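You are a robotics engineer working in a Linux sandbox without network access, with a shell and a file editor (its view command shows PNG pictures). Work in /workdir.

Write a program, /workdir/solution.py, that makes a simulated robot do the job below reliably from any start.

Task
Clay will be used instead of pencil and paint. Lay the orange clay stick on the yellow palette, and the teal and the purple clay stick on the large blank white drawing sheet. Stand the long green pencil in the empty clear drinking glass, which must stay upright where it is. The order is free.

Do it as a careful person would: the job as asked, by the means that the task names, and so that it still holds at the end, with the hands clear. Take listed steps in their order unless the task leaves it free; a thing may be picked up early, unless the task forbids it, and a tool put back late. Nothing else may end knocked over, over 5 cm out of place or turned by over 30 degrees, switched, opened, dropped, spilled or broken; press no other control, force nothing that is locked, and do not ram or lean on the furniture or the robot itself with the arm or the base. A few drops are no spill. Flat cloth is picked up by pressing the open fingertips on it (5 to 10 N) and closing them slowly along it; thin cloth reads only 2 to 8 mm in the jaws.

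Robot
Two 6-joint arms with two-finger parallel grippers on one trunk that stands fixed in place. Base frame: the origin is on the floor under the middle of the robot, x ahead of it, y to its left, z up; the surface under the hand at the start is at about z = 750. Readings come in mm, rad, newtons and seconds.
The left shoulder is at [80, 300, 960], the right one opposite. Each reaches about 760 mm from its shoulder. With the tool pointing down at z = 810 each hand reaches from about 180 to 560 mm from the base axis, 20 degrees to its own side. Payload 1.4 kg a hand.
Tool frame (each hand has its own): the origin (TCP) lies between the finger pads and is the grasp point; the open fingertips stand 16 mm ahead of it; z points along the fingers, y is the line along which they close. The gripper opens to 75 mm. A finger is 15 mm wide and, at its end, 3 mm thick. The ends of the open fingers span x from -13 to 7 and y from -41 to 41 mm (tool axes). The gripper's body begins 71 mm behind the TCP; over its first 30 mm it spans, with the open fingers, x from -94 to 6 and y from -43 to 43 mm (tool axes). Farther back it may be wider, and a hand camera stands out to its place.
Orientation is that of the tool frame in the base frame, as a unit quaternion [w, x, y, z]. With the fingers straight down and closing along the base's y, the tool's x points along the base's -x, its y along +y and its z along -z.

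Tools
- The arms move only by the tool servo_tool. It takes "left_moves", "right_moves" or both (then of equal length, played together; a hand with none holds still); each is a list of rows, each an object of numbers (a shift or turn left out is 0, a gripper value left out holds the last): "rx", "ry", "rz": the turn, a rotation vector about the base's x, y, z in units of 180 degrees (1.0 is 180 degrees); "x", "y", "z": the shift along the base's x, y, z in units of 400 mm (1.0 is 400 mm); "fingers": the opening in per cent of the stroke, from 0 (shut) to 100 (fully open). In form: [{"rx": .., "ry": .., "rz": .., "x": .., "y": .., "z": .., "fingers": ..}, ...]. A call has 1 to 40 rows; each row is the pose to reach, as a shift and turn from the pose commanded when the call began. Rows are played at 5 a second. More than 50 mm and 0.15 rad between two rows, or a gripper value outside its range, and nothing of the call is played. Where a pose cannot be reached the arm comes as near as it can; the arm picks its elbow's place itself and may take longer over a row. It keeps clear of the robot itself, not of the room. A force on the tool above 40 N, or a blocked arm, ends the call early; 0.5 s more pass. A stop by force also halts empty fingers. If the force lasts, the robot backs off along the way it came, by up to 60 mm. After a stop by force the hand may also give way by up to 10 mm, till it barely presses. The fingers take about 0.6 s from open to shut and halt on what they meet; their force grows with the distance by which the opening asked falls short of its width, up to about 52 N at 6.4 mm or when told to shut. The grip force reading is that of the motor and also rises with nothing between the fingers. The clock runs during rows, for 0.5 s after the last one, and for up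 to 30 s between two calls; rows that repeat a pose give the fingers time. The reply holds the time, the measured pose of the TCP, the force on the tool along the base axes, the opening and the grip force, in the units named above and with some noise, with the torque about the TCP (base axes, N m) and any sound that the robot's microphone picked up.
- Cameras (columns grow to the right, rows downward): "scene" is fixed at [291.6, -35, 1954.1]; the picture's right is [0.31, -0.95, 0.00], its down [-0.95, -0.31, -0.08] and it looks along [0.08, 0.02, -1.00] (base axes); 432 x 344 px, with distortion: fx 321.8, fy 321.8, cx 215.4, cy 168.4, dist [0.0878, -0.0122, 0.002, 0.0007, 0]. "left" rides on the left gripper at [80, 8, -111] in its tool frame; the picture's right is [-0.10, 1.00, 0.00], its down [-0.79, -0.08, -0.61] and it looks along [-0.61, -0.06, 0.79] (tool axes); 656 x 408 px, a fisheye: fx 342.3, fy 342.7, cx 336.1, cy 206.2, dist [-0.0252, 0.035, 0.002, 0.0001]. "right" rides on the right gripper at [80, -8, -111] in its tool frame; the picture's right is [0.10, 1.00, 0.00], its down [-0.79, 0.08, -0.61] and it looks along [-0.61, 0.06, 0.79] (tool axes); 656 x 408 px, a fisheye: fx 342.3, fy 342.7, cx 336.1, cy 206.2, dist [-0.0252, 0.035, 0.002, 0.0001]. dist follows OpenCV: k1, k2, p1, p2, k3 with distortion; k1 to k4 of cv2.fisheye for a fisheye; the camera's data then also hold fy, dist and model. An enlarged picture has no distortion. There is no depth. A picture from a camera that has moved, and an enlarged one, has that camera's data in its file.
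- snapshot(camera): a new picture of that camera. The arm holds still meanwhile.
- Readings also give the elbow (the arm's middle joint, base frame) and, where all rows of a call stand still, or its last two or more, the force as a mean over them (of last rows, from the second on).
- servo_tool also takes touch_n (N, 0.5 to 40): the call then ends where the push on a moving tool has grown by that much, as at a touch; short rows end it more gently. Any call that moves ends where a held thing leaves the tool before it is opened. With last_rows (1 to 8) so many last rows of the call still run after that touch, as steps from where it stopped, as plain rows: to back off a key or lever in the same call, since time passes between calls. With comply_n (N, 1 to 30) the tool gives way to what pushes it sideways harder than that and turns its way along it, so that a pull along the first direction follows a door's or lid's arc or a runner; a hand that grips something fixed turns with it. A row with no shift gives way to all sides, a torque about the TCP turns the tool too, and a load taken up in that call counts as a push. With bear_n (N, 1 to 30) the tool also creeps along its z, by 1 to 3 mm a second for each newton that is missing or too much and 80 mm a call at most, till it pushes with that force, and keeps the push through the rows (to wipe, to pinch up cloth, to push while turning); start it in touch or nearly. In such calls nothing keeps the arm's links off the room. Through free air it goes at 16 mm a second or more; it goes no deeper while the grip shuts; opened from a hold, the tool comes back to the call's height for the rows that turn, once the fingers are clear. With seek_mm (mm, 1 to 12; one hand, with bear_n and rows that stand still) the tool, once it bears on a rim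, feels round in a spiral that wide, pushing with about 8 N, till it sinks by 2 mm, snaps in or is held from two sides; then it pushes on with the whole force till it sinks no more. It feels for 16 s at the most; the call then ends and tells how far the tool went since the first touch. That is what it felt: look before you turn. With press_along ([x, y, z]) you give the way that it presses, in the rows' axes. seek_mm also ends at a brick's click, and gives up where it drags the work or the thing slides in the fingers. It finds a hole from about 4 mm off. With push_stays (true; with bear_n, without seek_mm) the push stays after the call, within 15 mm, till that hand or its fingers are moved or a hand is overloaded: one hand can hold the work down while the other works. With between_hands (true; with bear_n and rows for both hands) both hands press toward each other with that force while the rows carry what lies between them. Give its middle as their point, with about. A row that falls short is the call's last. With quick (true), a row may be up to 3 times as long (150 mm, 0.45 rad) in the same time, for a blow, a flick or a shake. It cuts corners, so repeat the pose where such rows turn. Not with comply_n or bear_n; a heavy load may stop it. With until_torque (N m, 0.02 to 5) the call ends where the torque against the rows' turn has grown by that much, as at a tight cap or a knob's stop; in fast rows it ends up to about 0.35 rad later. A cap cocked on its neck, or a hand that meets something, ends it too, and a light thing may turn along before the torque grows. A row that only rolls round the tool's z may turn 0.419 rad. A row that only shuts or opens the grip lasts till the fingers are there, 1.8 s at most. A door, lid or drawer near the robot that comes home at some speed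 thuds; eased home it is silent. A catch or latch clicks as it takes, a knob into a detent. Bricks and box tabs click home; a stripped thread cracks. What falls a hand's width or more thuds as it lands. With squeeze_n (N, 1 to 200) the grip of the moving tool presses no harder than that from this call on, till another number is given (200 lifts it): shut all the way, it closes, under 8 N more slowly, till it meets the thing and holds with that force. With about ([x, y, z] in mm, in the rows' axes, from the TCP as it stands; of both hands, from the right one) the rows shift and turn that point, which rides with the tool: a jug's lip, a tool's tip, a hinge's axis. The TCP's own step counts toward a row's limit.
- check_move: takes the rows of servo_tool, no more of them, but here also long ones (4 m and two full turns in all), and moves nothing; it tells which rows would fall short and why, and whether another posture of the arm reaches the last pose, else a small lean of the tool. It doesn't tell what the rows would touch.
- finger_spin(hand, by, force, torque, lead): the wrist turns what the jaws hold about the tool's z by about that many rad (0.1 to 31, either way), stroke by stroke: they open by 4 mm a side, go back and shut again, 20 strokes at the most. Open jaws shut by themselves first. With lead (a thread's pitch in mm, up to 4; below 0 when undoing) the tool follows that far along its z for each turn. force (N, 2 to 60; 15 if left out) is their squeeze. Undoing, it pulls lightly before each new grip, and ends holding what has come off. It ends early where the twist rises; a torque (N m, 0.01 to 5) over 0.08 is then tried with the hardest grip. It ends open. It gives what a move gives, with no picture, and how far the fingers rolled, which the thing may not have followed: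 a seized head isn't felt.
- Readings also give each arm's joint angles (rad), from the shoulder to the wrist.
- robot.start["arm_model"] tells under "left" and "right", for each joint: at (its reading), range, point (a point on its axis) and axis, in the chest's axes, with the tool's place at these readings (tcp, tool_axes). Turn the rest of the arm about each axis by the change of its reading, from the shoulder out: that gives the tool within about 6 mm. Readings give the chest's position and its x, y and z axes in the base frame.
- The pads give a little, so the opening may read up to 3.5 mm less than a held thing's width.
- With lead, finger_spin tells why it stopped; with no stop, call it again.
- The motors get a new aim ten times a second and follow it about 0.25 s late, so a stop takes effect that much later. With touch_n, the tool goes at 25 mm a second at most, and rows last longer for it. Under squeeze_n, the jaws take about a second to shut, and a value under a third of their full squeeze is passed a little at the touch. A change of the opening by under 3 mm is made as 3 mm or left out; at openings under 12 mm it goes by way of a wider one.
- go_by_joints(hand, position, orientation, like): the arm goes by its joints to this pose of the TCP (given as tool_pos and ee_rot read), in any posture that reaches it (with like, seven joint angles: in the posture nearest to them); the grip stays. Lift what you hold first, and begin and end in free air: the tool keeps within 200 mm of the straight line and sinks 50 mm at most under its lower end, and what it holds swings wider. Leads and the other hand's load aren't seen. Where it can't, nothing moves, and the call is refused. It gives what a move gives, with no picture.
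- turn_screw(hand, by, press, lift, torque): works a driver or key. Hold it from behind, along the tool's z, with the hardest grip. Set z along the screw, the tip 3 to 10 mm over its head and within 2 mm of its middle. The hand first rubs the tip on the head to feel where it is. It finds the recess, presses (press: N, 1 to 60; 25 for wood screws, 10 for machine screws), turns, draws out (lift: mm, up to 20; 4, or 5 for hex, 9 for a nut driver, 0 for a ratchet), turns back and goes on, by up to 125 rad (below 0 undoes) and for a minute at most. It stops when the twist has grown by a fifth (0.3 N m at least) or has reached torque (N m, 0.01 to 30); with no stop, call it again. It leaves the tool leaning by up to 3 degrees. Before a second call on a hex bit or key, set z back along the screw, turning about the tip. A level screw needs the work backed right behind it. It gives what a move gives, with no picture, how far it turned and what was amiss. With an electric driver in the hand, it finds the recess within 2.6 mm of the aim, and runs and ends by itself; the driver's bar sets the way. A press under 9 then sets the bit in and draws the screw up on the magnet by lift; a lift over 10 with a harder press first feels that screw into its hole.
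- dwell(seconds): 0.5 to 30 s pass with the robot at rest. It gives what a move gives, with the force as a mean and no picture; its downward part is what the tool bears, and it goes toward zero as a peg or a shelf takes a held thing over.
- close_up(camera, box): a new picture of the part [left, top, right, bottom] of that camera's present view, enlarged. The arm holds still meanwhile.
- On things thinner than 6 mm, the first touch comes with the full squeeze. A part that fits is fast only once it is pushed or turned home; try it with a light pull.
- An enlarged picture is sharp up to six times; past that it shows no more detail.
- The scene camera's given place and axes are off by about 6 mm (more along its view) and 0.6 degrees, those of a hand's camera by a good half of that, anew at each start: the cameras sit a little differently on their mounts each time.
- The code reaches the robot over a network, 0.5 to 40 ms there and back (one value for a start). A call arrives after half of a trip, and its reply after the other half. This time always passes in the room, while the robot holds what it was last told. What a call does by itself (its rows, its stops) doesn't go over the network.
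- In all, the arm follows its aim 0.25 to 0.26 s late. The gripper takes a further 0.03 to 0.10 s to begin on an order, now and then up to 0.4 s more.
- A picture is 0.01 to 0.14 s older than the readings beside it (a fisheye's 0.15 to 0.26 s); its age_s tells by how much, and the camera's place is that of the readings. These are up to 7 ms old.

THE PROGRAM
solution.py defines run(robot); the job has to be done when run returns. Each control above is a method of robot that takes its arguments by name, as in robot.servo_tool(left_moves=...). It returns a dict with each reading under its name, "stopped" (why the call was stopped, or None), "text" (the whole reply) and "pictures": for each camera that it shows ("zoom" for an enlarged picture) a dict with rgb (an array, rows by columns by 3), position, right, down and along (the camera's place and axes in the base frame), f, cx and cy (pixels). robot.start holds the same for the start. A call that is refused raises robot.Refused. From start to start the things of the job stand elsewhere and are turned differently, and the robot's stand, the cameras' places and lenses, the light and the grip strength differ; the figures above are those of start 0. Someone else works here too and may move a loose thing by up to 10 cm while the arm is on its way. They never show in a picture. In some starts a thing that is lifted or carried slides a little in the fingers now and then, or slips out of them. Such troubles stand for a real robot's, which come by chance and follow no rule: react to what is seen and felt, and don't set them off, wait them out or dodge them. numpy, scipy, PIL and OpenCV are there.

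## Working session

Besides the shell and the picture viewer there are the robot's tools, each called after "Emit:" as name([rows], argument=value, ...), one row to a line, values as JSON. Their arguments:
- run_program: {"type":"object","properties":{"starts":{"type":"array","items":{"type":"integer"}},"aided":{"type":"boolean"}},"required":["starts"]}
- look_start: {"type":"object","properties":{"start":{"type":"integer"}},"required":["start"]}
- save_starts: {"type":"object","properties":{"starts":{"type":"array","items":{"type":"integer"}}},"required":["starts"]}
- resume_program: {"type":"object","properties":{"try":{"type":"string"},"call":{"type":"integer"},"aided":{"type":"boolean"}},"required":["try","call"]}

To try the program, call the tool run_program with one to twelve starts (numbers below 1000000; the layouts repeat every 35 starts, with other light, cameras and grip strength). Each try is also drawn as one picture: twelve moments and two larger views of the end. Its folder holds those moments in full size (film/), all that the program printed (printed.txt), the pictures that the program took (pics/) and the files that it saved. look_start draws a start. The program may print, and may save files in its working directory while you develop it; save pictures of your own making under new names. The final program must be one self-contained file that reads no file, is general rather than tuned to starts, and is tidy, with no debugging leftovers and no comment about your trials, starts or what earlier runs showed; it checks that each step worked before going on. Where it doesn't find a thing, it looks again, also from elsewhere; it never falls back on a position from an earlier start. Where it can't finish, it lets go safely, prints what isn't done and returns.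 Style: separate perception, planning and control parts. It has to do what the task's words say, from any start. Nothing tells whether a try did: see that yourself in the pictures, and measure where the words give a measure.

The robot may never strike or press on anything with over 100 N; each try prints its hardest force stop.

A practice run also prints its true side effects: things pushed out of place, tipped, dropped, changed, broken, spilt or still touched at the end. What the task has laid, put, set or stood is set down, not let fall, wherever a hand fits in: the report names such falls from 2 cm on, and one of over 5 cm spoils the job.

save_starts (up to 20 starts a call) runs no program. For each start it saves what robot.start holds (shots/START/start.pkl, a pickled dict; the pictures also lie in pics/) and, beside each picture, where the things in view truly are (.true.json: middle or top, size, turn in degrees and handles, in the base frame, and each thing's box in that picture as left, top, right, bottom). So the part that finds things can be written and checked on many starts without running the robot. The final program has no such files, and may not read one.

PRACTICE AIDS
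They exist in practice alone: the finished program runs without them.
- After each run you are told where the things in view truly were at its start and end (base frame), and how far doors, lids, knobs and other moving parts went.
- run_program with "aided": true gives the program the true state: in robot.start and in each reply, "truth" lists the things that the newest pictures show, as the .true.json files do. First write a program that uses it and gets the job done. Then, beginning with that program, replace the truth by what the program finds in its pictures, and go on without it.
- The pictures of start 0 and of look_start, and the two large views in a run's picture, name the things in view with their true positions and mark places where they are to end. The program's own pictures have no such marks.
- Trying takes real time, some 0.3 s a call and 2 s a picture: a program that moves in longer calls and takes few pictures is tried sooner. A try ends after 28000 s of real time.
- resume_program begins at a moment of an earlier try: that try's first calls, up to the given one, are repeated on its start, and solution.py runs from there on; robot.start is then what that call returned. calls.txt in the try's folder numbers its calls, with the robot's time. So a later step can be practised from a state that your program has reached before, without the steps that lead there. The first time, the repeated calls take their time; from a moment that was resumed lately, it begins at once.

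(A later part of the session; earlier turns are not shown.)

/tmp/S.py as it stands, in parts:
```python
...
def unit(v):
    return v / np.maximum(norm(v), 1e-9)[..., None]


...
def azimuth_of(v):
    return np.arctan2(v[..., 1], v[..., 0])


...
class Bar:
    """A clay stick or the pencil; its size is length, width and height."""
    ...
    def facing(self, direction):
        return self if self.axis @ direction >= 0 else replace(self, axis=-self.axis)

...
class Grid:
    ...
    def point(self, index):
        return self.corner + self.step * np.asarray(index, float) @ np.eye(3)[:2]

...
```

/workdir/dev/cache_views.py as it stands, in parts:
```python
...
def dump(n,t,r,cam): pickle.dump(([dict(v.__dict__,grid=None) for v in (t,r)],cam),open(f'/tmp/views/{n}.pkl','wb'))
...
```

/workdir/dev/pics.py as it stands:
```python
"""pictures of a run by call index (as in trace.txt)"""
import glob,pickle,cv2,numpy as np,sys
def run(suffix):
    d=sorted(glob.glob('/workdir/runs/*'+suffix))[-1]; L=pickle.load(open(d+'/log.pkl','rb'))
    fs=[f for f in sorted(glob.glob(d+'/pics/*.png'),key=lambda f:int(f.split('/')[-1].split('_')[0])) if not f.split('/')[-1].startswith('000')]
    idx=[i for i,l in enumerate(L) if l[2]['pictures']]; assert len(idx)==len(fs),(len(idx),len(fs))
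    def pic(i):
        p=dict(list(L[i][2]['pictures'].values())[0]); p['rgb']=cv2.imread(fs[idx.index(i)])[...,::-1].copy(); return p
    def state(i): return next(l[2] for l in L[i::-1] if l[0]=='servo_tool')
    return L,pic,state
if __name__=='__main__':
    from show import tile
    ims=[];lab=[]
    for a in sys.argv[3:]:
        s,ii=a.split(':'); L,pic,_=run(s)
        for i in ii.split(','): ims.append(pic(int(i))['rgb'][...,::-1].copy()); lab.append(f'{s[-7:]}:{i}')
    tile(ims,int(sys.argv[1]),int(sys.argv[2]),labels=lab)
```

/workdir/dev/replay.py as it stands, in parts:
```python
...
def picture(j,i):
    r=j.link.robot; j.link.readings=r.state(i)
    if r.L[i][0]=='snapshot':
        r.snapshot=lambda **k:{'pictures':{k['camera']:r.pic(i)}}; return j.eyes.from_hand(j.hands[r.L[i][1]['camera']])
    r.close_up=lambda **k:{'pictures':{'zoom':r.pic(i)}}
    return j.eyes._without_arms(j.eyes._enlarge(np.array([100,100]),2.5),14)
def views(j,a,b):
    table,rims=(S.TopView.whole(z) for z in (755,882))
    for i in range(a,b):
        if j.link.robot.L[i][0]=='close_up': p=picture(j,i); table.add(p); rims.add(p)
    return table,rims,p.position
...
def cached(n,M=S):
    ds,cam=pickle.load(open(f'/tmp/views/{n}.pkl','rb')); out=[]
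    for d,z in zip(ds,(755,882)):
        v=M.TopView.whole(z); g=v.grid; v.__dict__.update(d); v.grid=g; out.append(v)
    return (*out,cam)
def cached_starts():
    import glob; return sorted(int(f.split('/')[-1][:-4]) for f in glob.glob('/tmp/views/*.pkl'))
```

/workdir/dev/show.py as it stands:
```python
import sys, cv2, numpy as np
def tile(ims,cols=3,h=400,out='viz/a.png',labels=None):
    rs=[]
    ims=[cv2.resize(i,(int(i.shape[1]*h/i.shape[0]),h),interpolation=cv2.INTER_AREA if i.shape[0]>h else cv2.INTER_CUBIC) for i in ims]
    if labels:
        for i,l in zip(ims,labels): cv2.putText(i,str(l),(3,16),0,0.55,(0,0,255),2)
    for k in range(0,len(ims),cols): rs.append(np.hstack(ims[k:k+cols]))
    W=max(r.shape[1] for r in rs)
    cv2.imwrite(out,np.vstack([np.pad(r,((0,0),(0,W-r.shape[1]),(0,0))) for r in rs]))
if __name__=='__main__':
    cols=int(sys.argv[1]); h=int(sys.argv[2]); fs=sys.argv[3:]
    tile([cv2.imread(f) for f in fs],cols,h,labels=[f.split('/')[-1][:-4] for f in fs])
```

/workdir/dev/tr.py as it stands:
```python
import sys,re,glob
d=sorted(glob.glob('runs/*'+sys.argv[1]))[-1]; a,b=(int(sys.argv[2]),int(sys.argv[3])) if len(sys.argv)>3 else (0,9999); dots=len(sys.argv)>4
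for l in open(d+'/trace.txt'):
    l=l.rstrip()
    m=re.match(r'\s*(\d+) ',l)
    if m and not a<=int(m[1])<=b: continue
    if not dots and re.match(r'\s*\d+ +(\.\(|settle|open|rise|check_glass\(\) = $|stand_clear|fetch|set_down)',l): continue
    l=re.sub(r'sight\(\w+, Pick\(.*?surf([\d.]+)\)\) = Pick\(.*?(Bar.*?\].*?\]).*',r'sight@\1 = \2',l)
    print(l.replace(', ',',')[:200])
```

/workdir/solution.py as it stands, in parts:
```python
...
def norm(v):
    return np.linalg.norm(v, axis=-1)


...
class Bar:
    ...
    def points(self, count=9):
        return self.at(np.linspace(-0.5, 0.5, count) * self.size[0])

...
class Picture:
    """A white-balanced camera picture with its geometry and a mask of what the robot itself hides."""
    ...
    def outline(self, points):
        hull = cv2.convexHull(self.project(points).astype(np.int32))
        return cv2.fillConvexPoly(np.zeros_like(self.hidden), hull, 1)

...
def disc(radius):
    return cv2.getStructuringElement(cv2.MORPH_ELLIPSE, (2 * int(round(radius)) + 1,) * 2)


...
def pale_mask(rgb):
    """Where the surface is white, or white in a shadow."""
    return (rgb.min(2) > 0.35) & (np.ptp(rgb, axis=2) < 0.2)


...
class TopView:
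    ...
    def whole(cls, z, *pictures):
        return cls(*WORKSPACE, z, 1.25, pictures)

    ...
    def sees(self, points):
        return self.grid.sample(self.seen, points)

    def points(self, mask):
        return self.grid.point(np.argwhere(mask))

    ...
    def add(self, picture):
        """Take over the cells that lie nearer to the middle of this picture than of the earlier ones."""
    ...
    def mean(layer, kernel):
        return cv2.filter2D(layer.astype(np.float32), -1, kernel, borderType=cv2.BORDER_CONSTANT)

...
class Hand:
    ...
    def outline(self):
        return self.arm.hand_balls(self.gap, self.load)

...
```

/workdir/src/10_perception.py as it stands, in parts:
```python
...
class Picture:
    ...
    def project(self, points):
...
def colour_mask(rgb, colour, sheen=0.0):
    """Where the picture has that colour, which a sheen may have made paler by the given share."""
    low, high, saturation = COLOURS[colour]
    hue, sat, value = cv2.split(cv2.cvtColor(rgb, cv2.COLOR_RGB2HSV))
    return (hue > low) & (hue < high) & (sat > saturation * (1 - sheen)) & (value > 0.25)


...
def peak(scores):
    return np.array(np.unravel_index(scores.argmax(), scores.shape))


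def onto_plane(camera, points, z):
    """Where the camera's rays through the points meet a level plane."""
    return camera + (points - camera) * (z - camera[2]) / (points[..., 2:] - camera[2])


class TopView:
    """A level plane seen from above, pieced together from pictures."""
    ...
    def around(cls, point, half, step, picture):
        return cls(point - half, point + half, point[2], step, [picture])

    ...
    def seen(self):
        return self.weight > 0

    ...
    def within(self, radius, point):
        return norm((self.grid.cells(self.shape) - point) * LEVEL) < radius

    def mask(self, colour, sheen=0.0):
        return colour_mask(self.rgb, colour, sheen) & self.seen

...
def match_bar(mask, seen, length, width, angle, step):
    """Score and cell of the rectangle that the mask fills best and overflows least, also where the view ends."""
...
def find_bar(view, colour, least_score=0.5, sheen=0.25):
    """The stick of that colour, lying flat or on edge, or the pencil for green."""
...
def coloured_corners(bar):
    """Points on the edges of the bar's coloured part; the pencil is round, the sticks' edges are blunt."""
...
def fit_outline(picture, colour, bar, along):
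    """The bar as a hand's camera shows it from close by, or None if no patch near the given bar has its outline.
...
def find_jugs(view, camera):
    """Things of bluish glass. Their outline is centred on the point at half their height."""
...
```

```bash
cd /workdir && python dev/tr.py 027_start95599 | grep -v -E "travel\(|^ *[0-9]+ += [0-9]$" | sed -n 30,90p | cut -c1-190
```

```text
 86  sight@751.9 = Bar[588.3,12.3,752.9][0.77,-0.64,0.0]
 87  recalibrate([3.4,-5.2,-2.1]) =
 88  grip(Bar[-16.1,0.0,28.8][-0.77,0.0,0.64]) =  gap 18.6 F 3.6
 92 lay_stick(left)
 94  check_glass() =
 95   touch_down(P[379.1,99.1,766.8]tilt40,2.0,3.0)
102    = 1.1
105 survey()
115  search_for_sheet()
115   overlook([414.2,91.5,750.0],list)
118    = Picture
118  =  or[476.0,-213.0] te[406.0,71.0] pu[452.0,144.0] gr[473.0,-149.0] pa[306.0,-331.0] sh[421.0,89.0] V[592.5,-113.8] V[291.0,-171.7] V[569.0,-410.6] V[591.3,-117.9] V[698.1,-284.4] stand
118 choose() = Pick(orange,right,cost17.2,c18,Bar[475.7,-212.8,755.0][0.77,-0.64,-0.0],s-15 p-12 r7 y-14 m13 surf750.0)
121  sight(right,Pick(orange,right,cost17.2,c18,Bar[475.7,-212.8,755.0][0.77,-0.64,-0.0],s-15 p-12 r7 y-14 m13 surf750.0)) =
122  !! things round the orange clay stick are not where they were
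122 survey()
132  search_for_sheet()
132   overlook([420.8,89.5,750.0],list)
135    = Picture
135  =  or[476.0,-213.0] te[406.0,71.0] pu[453.0,144.0] gr[473.0,-149.0] pa[306.0,-331.0] sh[420.0,96.0] V[592.5,-113.8] V[291.7,-172.7] V[568.9,-410.4] V[591.1,-117.9] V[698.1,-284.4] stand
135 choose() = Pick(orange,right,cost17.5,c18,Bar[475.7,-212.8,755.0][0.77,-0.64,-0.0],s-15 p-12 r7 y-14 m13 surf750.0)
138  sight(right,Pick(orange,right,cost17.5,c18,Bar[475.7,-212.8,755.0][0.77,-0.64,-0.0],s-15 p-12 r7 y-14 m13 surf750.0)) =
139  !! things round the orange clay stick are not where they were
139 survey()
149  search_for_sheet()
149   overlook([419.7,96.2,750.0],list)
152    = Picture
152  =  or[476.0,-213.0] te[406.0,71.0] pu[453.0,144.0] gr[473.0,-149.0] pa[306.0,-331.0] sh[417.0,95.0] V[592.5,-113.8] V[291.8,-172.7] V[568.9,-410.4] V[591.3,-118.0] V[698.1,-284.4] stand
152 choose() = Pick(orange,right,cost19.2,c16,Bar[475.7,-212.8,755.0][0.77,-0.64,-0.0],s-8 p0 r0 y-14 m6 surf750.0)
155  sight(right,Pick(orange,right,cost19.2,c16,Bar[475.7,-212.8,755.0][0.77,-0.64,-0.0],s-8 p0 r0 y-14 m6 surf750.0)) =
156  !! things round the orange clay stick are not where they were
156 survey()
166  search_for_sheet()
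166   overlook([416.5,95.1,750.0],list)
169    = Picture
169  =  or[476.0,-213.0] te[406.0,71.0] pu[453.0,144.0] gr[473.0,-149.0] pa[306.0,-331.0] sh[418.0,97.0] V[592.5,-113.8] V[291.7,-173.0] V[568.9,-410.6] V[591.4,-117.6] V[698.0,-284.4] stand
169 choose() = Pick(orange,right,cost23.1,c17,Bar[475.7,-212.9,755.0][0.77,-0.64,-0.0],s-8 p0 r0 y-14 m6 surf750.0)
172  sight(right,Pick(orange,right,cost23.1,c17,Bar[475.7,-212.9,755.0][0.77,-0.64,-0.0],s-8 p0 r0 y-14 m6 surf750.0)) =
173  !! things round the orange clay stick are not where they were
173 survey()
183  search_for_sheet()
183   overlook([417.9,97.0,750.0],list)
186    = Picture
186  =  or[476.0,-213.0] te[406.0,71.0] pu[453.0,144.0] gr[473.0,-149.0] pa[306.0,-331.0] sh[418.0,94.0] V[592.5,-113.8] V[291.5,-172.6] V[568.9,-410.6] V[591.4,-117.6] V[698.0,-284.5] stand
186 choose() = Pick(orange,right,cost28.4,c18,Bar[475.7,-212.9,755.0][0.77,-0.64,-0.0],s-15 p-12 r7 y-14 m13 surf750.0)
189  sight(right,Pick(orange,right,cost28.4,c18,Bar[475.7,-212.9,755.0][0.77,-0.64,-0.0],s-15 p-12 r7 y-14 m13 surf750.0)) =
190  !! things round the orange clay stick are not where they were
190 survey()
200  search_for_sheet()
200   overlook([417.8,93.8,750.0],list)
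203    = Picture
203  =  or[476.0,-213.0] te[406.0,71.0] pu[453.0,144.0] gr[473.0,-149.0] pa[306.0,-331.0] sh[418.0,92.0] V[592.5,-113.8] V[291.3,-172.2] V[568.9,-410.4] V[591.5,-117.7] V[698.0,-284.4] stand
203 choose() = Pick(orange,right,cost33.4,c13,Bar[475.7,-212.8,755.0][0.77,-0.64,-0.0],s0 p12 r0 y-14 m9 surf750.0)
206  sight(right,Pick(orange,right,cost33.4,c13,Bar[475.7,-212.8,755.0][0.77,-0.64,-0.0],s0 p12 r0 y-14 m9 surf750.0)) =
207  !! things round the orange clay stick are not where they were
207 survey()
217  search_for_sheet()
217   overlook([417.6,92.5,750.0],list)
220    = Picture
220  =  or[476.0,-213.0] te[406.0,71.0] pu[453.0,144.0] gr[473.0,-149.0] pa[306.0,-331.0] sh[424.0,93.0] V[592.5,-113.8] V[291.2,-172.6] V[569.0,-410.6] V[591.3,-117.8] V[697.9,-284.4] stand
220 choose() = Pick(orange,right,cost37.5,c12,Bar[475.7,-212.9,755.0][0.77,-0.64,-0.0],s0 p12 r0 y-14 m9 surf750.0)
```

```bash
cd /workdir && python dev/pics.py 3 380 027_start95599:121,155,206,106,107,108
```

```text
Traceback (most recent call last):
  File "/workdir/dev/pics.py", line 16, in <module>
    for i in ii.split(','): ims.append(pic(int(i))['rgb'][...,::-1].copy()); lab.append(f'{s[-7:]}:{i}')
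                                       ~~~^^^^^^^^
  File "/workdir/dev/pics.py", line 8, in pic
    p=dict(list(L[i][2]['pictures'].values())[0]); p['rgb']=cv2.imread(fs[idx.index(i)])[...,::-1].copy(); return p
           ~~~~~~~~~~~~~~~~~~~~~~~~~~~~~~~~~~^^^
IndexError: list index out of range
```

View /workdir/viz/a.png

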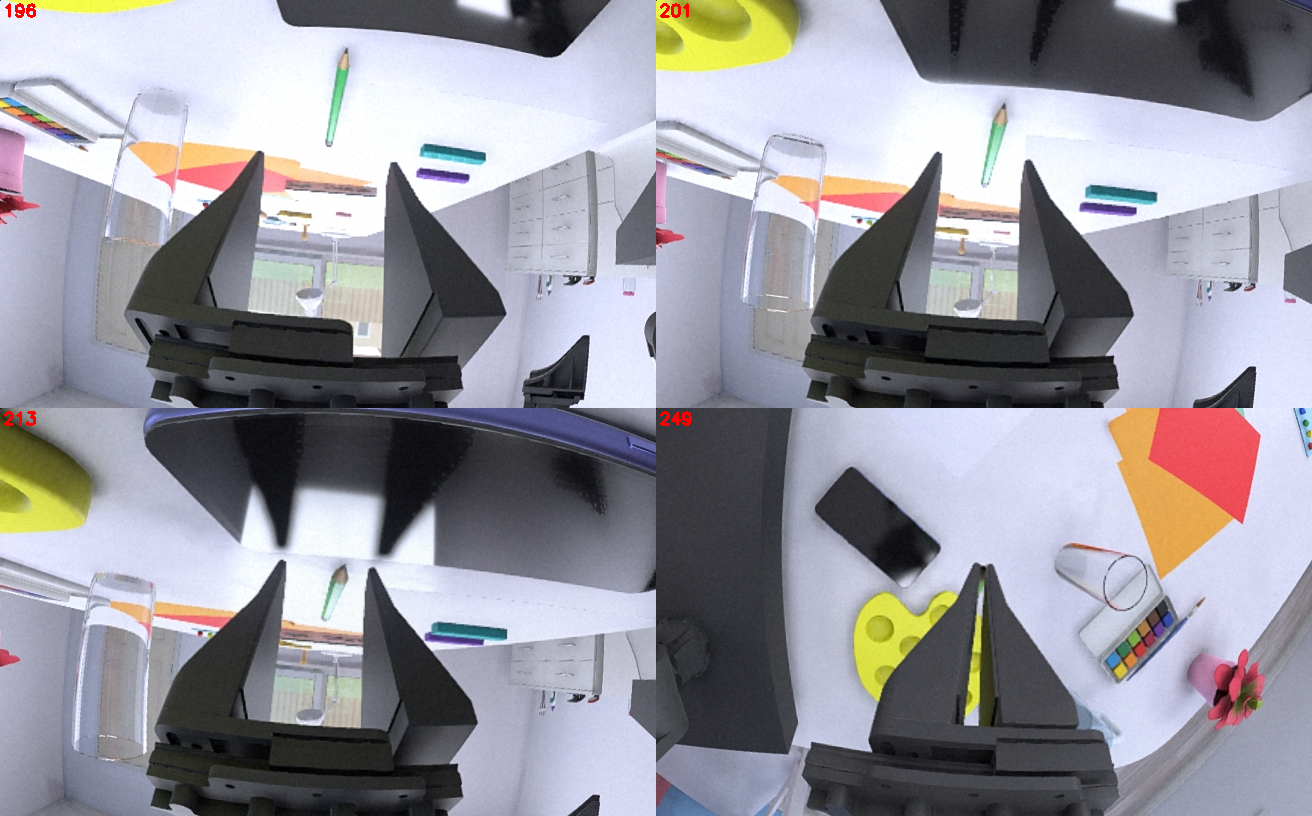

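```bash
cd /workdir && python dev/pics.py 3 340 027_start95599:121,155,206,110,111,117 2>&1 | tail -1; python dev/tr.py 027_start249685 157 200 | cut -c1-200
```

```text
IndexError: list index out of range
157  =  or[357.0,-393.0] te[369.0,28.0] pu[420.0,103.0] gr[417.0,-110.0] pa[353.0,-382.0] sh[378.0,50.0] V[535.0,-218.8] V[546.4,-457.1] stands=False
157 choose() = Pick(green,right,cost38.7,c82,Bar[416.7,-110.4,755.0][0.72,0.7,0.0],s-62 p40 r0 y0 m13 surf750.0)
158  travel(right,P[333.4,-190.9,832.4]tilt40)
160   = 0
160  sight@750.0 = Bar[395.8,-129.4,753.2][0.72,0.69,0.0]
161  survey()
168   =  gr[417.0,-110.0] or[357.0,-393.0] te[369.0,28.0] pu[420.0,103.0] pa[353.0,-382.0] sh[378.0,50.0] V[535.0,-218.8] V[546.2,-457.7] stands=False
168  recalibrate([-13.8,-12.1,-0.0]) =
168  travel(right,P[319.3,-202.7,832.4]tilt40)
170   = 0
170  sight@750.0 = Bar[393.2,-132.9,753.4][0.73,0.69,0.0]
171  check_glass() =
174  sight@749.9 = Bar[394.8,-131.1,751.4][0.73,0.69,0.0]
175  touch_down(P[343.3,-179.8,764.6]tilt40,4.5,25.0)
185   = -8.9
185  sight(right,Pick(green,right,cost38.7,c82,Bar[394.8,-131.1,751.4][0.73,0.69,0.0],s-62 p40 r0 y0 m13 surf738.9)) =
186  recalibrate([-8.7,-8.4,-3.6]) =
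186  grip(Bar[-45.0,0.0,55.0][-0.77,0.0,0.64])
188   !! the fingers did not get hold of it
188  !! the fingers did not get hold of it
191 survey()
198  =  or[334.0,-414.0] te[346.0,8.0] pu[398.0,83.0] gr[401.0,-132.0] pa[330.0,-402.0] sh[355.0,28.0] V[512.5,-238.8] V[523.9,-477.2] stands=False
198 choose() = Pick(green,right,cost37.8,c86,Bar[401.0,-132.2,755.0][0.71,0.7,0.0],s62 p0 r0 y0 m13 surf750.0)
199  travel(right,P[442.7,-91.2,848.0]tilt0)
200   = 0
200  sight@750.0 = Bar[410.0,-122.3,753.5][0.71,0.7,0.0]
```

```bash
cd /workdir && python - <<'E'
import sys; sys.path[:0]=['dev']
from pics import run
L,pic,st=run('027_start95599')
print([(i,l[0][:4]) for i,l in enumerate(L[:210]) if l[2]['pictures'] and 104<i<125 or l[0]=='snapshot' and i>120])
E
```

```text
[(107, 'clos'), (108, 'clos'), (109, 'clos'), (110, 'clos'), (111, 'clos'), (112, 'clos'), (113, 'clos'), (114, 'clos'), (116, 'snap'), (121, 'snap'), (124, 'clos'), (133, 'snap'), (138, 'snap'), (150, 'snap'), (155, 'snap'), (167, 'snap'), (172, 'snap'), (184, 'snap'), (189, 'snap'), (201, 'snap'), (206, 'snap')]
```

```bash
cd /workdir && python dev/pics.py 3 340 027_start95599:121,155,206,110,111,116
```

```text
(no output)
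```

View /workdir/viz/a.png

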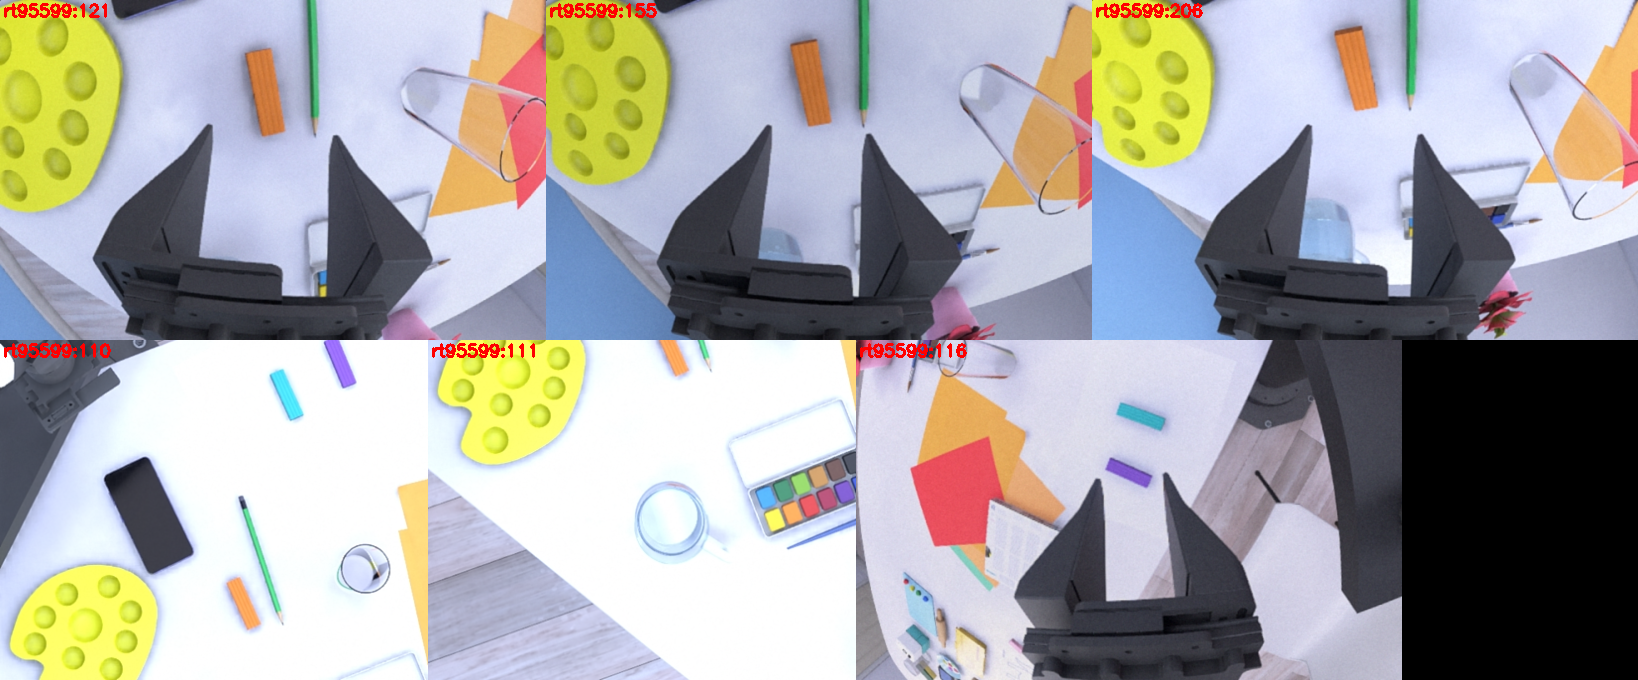

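```bash
cd /workdir && cat > /tmp/d1.py <<'E'
import sys; sys.path[:0]=['/workdir','/workdir/dev']
import numpy as np,cv2, solution as S, replay as R
from dataclasses import replace
j=R.job('027_start95599',121)
for i in (121,155,206):
    p=R.picture(j,i)
    bar=S.Bar(np.array([475.7,-212.8,755.]),S.unit(np.array([.77,-.64,0])),S.STICK_SIZE)
    v=S.TopView.around(bar.centre,150,.8,p); f=S.find_bar(v,'orange',.2)
    print(i,f and (f.centre.round(1),f.axis.round(2),f.size))
    b=replace((f or bar).facing(bar.axis),size=bar.size)
    print('  fit',S.fit_outline(p,'orange',b,-15), 'no search',S.fit_outline(p,'orange',bar,-15))
    m=S.colour_mask(cv2.blur(p.rgb,(3,3)),'orange',.3)
    if i==121:
        im=(np.clip(p.rgb,0,1)*255).astype(np.uint8)[...,::-1].copy(); im[m]=(0,255,0); im[p.hidden>0]//=2
        for q in p.project(S.coloured_corners(b)): cv2.circle(im,tuple(q.astype(int)),1,(0,0,255),-1)
        a=R.img(v); a[v.mask('orange',.25)]=(0,255,0)
        from show import tile; tile([im,a],2,408)
E
python /tmp/d1.py
```

```text
121 (array([ 459.5, -206. ,  755. ]), array([-0.78,  0.63,  0.  ]), (70.0, 19.0, 10.0))
  fit Bar(centre=array([ 460.07146137, -206.2722201 ,  749.97490856]), axis=array([ 0.77132148, -0.63644573,  0.        ]), size=(70.0, 19.0, 10.0)) no search Bar(centre=array([ 460.09395328, -206.28170978,  749.89772519]), axis=array([ 0.77130537, -0.63646527,  0.        ]), size=(70.0, 19.0, 10.0))
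155 (array([ 461.9, -209. ,  755. ]), array([-0.78,  0.63,  0.  ]), (70.0, 19.0, 10.0))
  fit Bar(centre=array([ 462.54751943, -209.88288077,  751.42700415]), axis=array([ 0.77772474, -0.62860499,  0.        ]), size=(70.0, 19.0, 10.0)) no search Bar(centre=array([ 462.5700759 , -209.90987336,  751.3419583 ]), axis=array([ 0.7776962 , -0.62864029,  0.        ]), size=(70.0, 19.0, 10.0))
206 (array([ 462.1, -209.1,  755. ]), array([-0.78,  0.63,  0.  ]), (70.0, 19.0, 10.0))
  fit Bar(centre=array([ 462.99868114, -210.43989405,  752.26086106]), axis=array([ 0.77567486, -0.63113273,  0.        ]), size=(70.0, 19.0, 10.0)) no search Bar(centre=array([ 463.06391927, -210.51584576,  752.02778543]), axis=array([ 0.77679115, -0.62975829,  0.        ]), size=(70.0, 19.0, 10.0))
```

View /workdir/viz/a.png

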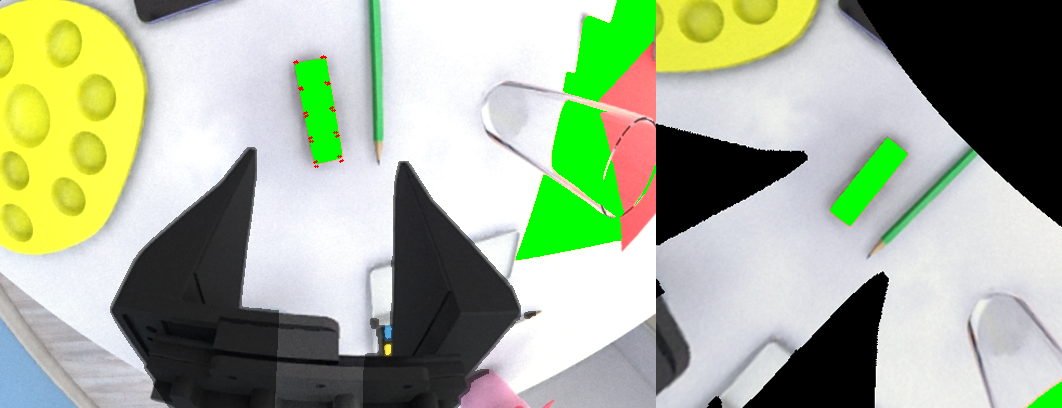

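```bash
cd /workdir && cat > /tmp/d2.py <<'E'
import sys; sys.path[:0]=['/workdir','/workdir/dev']
import numpy as np,cv2, solution as S, replay as R
j=R.job('027_start95599',107)
t,r,cam=R.views(j,107,115)
def scores(view):
    out={}
    for c in('orange','teal','purple'):
        b=S.find_bar(view,c)
        if not b: continue
        i=np.round((b.centre-view.grid.corner)[:2]/view.step).astype(int); w=tuple(slice(max(k-60,0),k+60) for k in i)
        m=view.mask(c,.25)[w]
        out[c]=[round(float(S.match_bar(m,view.seen[w],70,wd,S.azimuth_of(b.axis),view.step)[0]),2) for wd in(19,10)]+[round(m.sum()*view.step**2/70,1)]
    return out
print(scores(t))
print([ (v.foot.round(0)) for v in S.find_jugs(t,cam)])
D=[]
for n in R.cached_starts():
    v=R.cached(n)[0]
    for c,s in scores(v).items(): D.append((round(s[0]-s[1],2),n,c,s))
print(len(D),sorted(D)[:8])
import pickle; pickle.dump((t.__dict__,r.__dict__,cam),open('/tmp/v95599.pkl','wb'))
red,green,blue=cv2.split(cv2.GaussianBlur(t.rgb,(0,0),2/t.step))
tinted=(green>1.035*red)&(blue>1.035*red)&(red>0.7*green)&(red>0.35)&t.seen
a=R.img(t); b=a.copy(); b[tinted]=(0,0,255)
from show import tile; tile([a[60:560,50:560],b[60:560,50:560]],2,500)
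E
python /tmp/d2.py
```

```text
{'orange': [0.93, 0.92, np.float64(18.0)], 'teal': [1.0, 0.76, np.float64(21.1)], 'purple': [1.0, 0.78, np.float64(20.8)]}
[array([ 292., -166.,  750.]), array([ 569., -404.,  750.]), array([ 591., -112.,  750.]), array([ 698., -278.,  750.])]
70 [(0.13, 56, 'orange', [0.99, 0.86, np.float64(19.8)]), (0.14, 18, 'teal', [0.99, 0.85, np.float64(19.8)]), (0.15, 1, 'teal', [0.99, 0.84, np.float64(20.0)]), (0.16, 7, 'orange', [1.0, 0.84, np.float64(20.5)]), (0.16, 94, 'teal', [0.99, 0.83, np.float64(20.4)]), (0.17, 21, 'orange', [0.99, 0.82, np.float64(20.2)]), (0.17, 31, 'teal', [1.0, 0.83, np.float64(20.3)]), (0.17, 35, 'orange', [1.0, 0.83, np.float64(20.6)])]
```

View /workdir/viz/a.png

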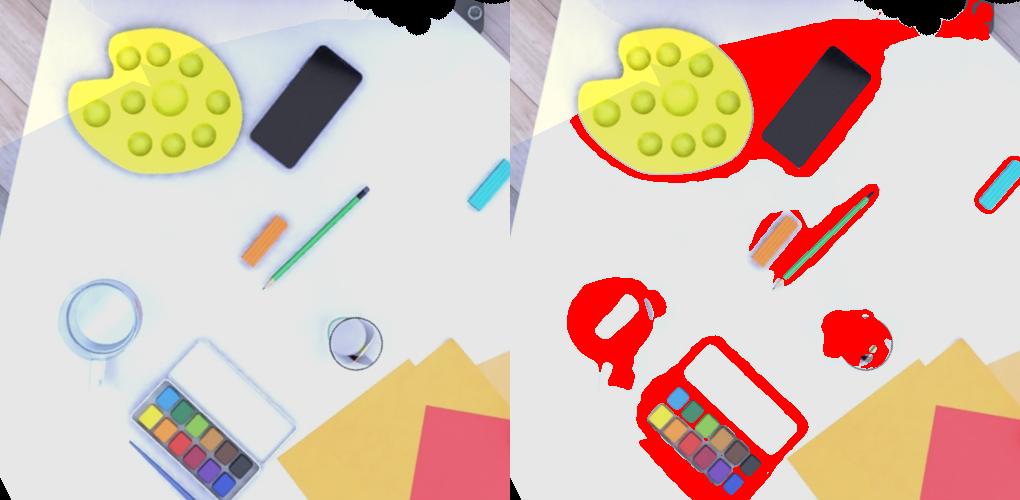

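```bash
cd /workdir; cat > dev/cache2.py <<'E'
"""first-survey top views of every start number, without arm masks"""
import sys,glob,json,os,pickle,cv2,numpy as np; sys.path[:0]=['/workdir']
import solution as S
from multiprocessing import Pool
from itertools import product
def truth(n):
    J=json.load(open(f'/workdir/shots/{n%35}/pics/000_scene.true.json'))
    return J if isinstance(J,list) else next(v for v in J.values() if isinstance(v,list))
def load(f):
    d=json.load(open(f[:-4]+'.json')); d['rgb']=cv2.imread(f)[...,::-1]; return d
def one(a):
    n,d=a; fs=[]
    for f in sorted(glob.glob(d+'/pics/*.png'),key=lambda f:int(f.split('/')[-1].split('_')[0])):
        if '/000_' in f: continue
        if 'zoom' not in f: break
        fs.append(f)
    if not fs: return
    t=S.TopView.whole(S.BAR_LEVEL)
    for f in fs[:9]:
        p=S.Picture(load(f)); p.hidden|=p.outline(np.array(list(product(*(S.PLATE+[[-5],[5]]).T))))
        dark=cv2.morphologyEx((p.rgb.max(2)<.45).astype(np.uint8),cv2.MORPH_OPEN,S.disc(4))
        lab,k=S.ndimage.label(dark); edge=np.unique(np.r_[lab[0],lab[-1],lab[:,0],lab[:,-1],lab[p.hidden>0]]); p.hidden|=cv2.dilate(np.isin(lab,edge[edge>0]).astype(np.uint8),S.disc(12))
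        t.add(p)
    clip=(load(fs[1 if len(fs)>1 else 0])['rgb'].max(2)>=253).mean()
    pickle.dump((t.rgb.astype(np.float16),t.seen,p.position,clip),open(f'/tmp/v2/{n}.pkl','wb'))
def view(n):
    rgb,seen,cam,clip=pickle.load(open(f'/tmp/v2/{n}.pkl','rb')); t=S.TopView.whole(S.BAR_LEVEL); t.rgb=rgb.astype(np.float32); t.weight=seen.astype(np.float32); return t,cam,clip
def starts(): return sorted(int(f.split('/')[-1][:-4]) for f in glob.glob('/tmp/v2/*.pkl'))
if __name__=='__main__':
    os.makedirs('/tmp/v2',exist_ok=True)
    D={int(d.split('start')[1]):d for d in sorted(glob.glob('runs/0*')) if d[5:8]>='008' and d[5:8] not in('026','016','010')}
    with Pool(os.cpu_count()) as P: P.map(one,[a for a in D.items() if not os.path.exists(f'/tmp/v2/{a[0]}.pkl')])
E
cat > dev/t_jug.py <<'E'
import sys; sys.path[:0]=['/workdir','/workdir/dev']
import numpy as np, solution as S, cache2 as C, os
from multiprocessing import Pool
def one(n):
    t,cam,clip=C.view(n); J=[np.array(x['centre'][:2]) for x in C.truth(n) if x['name']=='water jug']
    F=[v.foot[:2] for v in S.find_jugs(t,cam)]
    miss=[j.tolist() for j in J if not any(S.norm(f-j)<45 for f in F) and t.sees(np.r_[j,755])]
    false=[f.round().tolist() for f in F if not any(S.norm(f-j)<45 for j in J)]
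    err=[round(float(min(S.norm(f-j) for f in F))) for j in J if any(S.norm(f-j)<45 for f in F)]
    return n,round(float(clip),2),miss,false,err
if __name__=='__main__':
    with Pool(os.cpu_count()) as P: R=P.map(one,C.starts())
    for r in R:
        if r[2] or r[3]: print(r[0],r[0]%35,*r[1:4])
    print(len(R),'clipped',sum(r[1]>.3 for r in R),'err',np.percentile(sum((r[4] for r in R),[]),[50,90,100]),len(sum((r[4] for r in R),[])))
E
nproc; time python dev/cache2.py; time python dev/t_jug.py
```

```text
2
57 22 0.34 [[703.0, 180.0]] [[685.0, 137.0]]
76 6 0.12 [] [[236.0, -125.0]]
106 1 0.0 [] [[757.0, 107.0]]
131 26 0.0 [] [[206.0, -24.0], [240.0, -142.0]]
141 1 0.54 [] [[753.0, 101.0]]
149 9 0.41 [[624.0, -370.0]] [[578.0, -397.0]]
161 21 0.21 [[624.0, -370.0]] [[578.0, -354.0]]
167 27 0.27 [[589.0, -405.0]] [[541.0, -407.0]]
176 1 0.0 [] [[735.0, 103.0]]
205 30 0.63 [] [[199.0, -30.0]]
75339 19 0.3 [[589.0, -476.0]] [[547.0, -501.0]]
95599 14 0.35 [] [[240.0, -34.0], [589.0, -112.0], [698.0, -279.0]]
351555 15 0.74 [] [[593.0, 105.0]]
374886 1 0.0 [] [[740.0, 109.0]]
392071 1 0.0 [] [[752.0, 91.0]]
454443 3 0.04 [] [[221.0, -59.0]]
108 clipped 27 err [21.5 38.  44. ] 98
real	0m44.436s
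user	1m16.679s
sys	0m5.332s

real	0m3.381s
user	0m5.418s
sys	0m0.715s
```

```bash
cd /workdir && cat > dev/t_jug2.py <<'E'
import sys; sys.path[:0]=['/workdir','/workdir/dev']
import numpy as np,cv2, solution as S, cache2 as C, os
from multiprocessing import Pool
def ring(view,radius):
    light=view.rgb[...,0]
    around=cv2.morphologyEx(light,cv2.MORPH_CLOSE,S.disc(5/view.step))
    line=np.clip((1-light/np.maximum(around,.4))/0.06,0,1)*view.seen
    half=int((radius+12)/view.step); radii=np.hypot(*np.mgrid[-half:half+1,-half:half+1])*view.step
    r=np.clip(1.5-abs(radii-radius)/view.step,0,1).astype(np.float32)
    return cv2.filter2D(line,-1,r/r.sum())
def one(n):
    t,cam,clip=C.view(n); J=[np.array(x['centre'][:2]) for x in C.truth(n) if x['name']=='water jug']; out=[]
    rad=np.arange(42,56,1.5); sc=np.array([ring(t,r) for r in rad])
    for v in S.find_jugs(t,cam):
        c=S.onto_plane(cam,v.rim,755.); s=sc*t.within(65,c); k=S.peak(s); p=S.onto_plane(cam,t.grid.point(k[1:]),880.)
        e=min([S.norm(p[:2]-j) for j in J]+[999]); true=any(S.norm(v.foot[:2]-j)<60 for j in J)
        out.append((true,round(float(s.max()),2),float(rad[k[0]]),round(float(e)),n,round(float(clip),2)))
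    return out
with Pool(2) as P: R=sum(P.map(one,C.starts()),[])
T=np.array([r[1:4] for r in R if r[0]]); print(np.percentile(T,[0,5,25,50,75,95,100],axis=0))
print(sorted(r[1:] for r in R if r[0])[:8]); print(sorted(r[1:] for r in R if not r[0]))
E
time python dev/t_jug2.py
```

```text
[[ 0.53  42.     6.   ]
 [ 0.591 42.    20.1  ]
 [ 0.67  43.5   33.   ]
 [ 0.72  43.5   42.   ]
 [ 0.855 45.75  53.   ]
 [ 0.94  48.    66.7  ]
 [ 0.99  49.5   77.   ]]
[(0.53, 42.0, 58, 15689, 0.0), (0.55, 48.0, 31, 34, 0.82), (0.56, 42.0, 42, 125, 0.9), (0.58, 43.5, 38, 493813, 0.06), (0.58, 43.5, 55, 76, 0.12), (0.59, 48.0, 53, 168, 0.86), (0.6, 43.5, 41, 611373, 0.0), (0.6, 45.0, 26, 107545, 0.0)]
[(0.33, 42.0, 293, 95599, 0.35), (0.38, 48.0, 485, 205, 0.63), (0.39, 42.0, 467, 351555, 0.74), (0.4, 42.0, 454, 95599, 0.35), (0.4, 43.5, 528, 454443, 0.04), (0.43, 42.0, 442, 76, 0.12), (0.52, 42.0, 498, 131, 0.0), (0.67, 54.0, 398, 131, 0.0), (0.74, 48.0, 184, 95599, 0.35), (0.9, 45.0, 999, 374886, 0.0), (0.92, 45.0, 999, 106, 0.0), (0.92, 45.0, 999, 141, 0.54), (0.93, 45.0, 999, 392071, 0.0), (0.95, 43.5, 999, 176, 0.0)]
real	0m21.656s
user	0m38.835s
sys	0m1.945s
```

```bash
cd /workdir && cat > dev/t_jug3.py <<'E'
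import sys; sys.path[:0]=['/workdir','/workdir/dev']
import numpy as np,cv2, solution as S, cache2 as C, os
from solution import *
from multiprocessing import Pool
def one(n):
    view,cam,clip=C.view(n); J=[np.array(x['centre'][:2]) for x in C.truth(n) if x['name']=='water jug']+([np.array([750,105])] if n%35==1 else []); out=[]
    red, green, blue = cv2.split(cv2.GaussianBlur(view.rgb, (0, 0), 2 / view.step))
    tinted = (green > 1.035 * red) & (blue > 1.035 * red) & (red > 0.7 * green) & (red > 0.35) & view.seen
    solid = ndimage.binary_fill_holes(cv2.morphologyEx(tinted.astype(np.uint8), cv2.MORPH_CLOSE, disc(5 / view.step)))
    labels, count = ndimage.label(cv2.morphologyEx(solid.astype(np.uint8), cv2.MORPH_OPEN, disc(22 / view.step)))
    for l in range(1,count+1):
        m=labels==l; c=onto_plane(cam,view.points(m).mean(0),815.)
        t=m&tinted
        out.append((any(norm(c[:2]-j)<60 for j in J),round(m.sum()*view.step**2),round(float(pale_mask(view.rgb)[m].mean()),2),round(float((view.rgb.min(2)>.5)[m].mean()),2),round(float(np.median((blue-green)[t])/np.median((green-red)[t])),2),n))
    return out
with Pool(2) as P: R=sum(P.map(one,C.starts()),[])
T=np.array([r[1:5] for r in R if r[0]]); np.set_printoptions(suppress=True); print(np.percentile(T,[0,2,5,25,50,75,95,98,100],axis=0).round(2))
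for r in R:
    if not r[0]: print(r[1:])
E
time python dev/t_jug3.py
```

```text
[[ 5145.       0.44     0.98     0.23]
 [ 7764.74     0.56     0.98     0.28]
 [ 8154.8      0.82     0.99     0.3 ]
 [10131.       1.       0.99     0.38]
 [12301.       1.       0.99     0.52]
 [13655.5      1.       1.       0.8 ]
 [15187.65     1.       1.       1.83]
 [15937.34     1.       1.       2.09]
 [16114.       1.       1.       2.56]]
(14262, 0.93, 0.59, 0.19, 76)
(9484, 0.99, 0.85, 0.43, 131)
(2377, 1.0, 0.66, -0.19, 131)
(2173, 1.0, 1.0, 0.85, 205)
(12286, 1.0, 1.0, 0.29, 95599)
(4831, 0.98, 0.97, 2.16, 95599)
(29939, 0.74, 0.7, 1.62, 95599)
(2084, 1.0, 1.0, 0.07, 351555)
(13459, 1.0, 0.76, 0.34, 454443)
real	0m9.874s
user	0m17.447s
sys	0m0.805s
```

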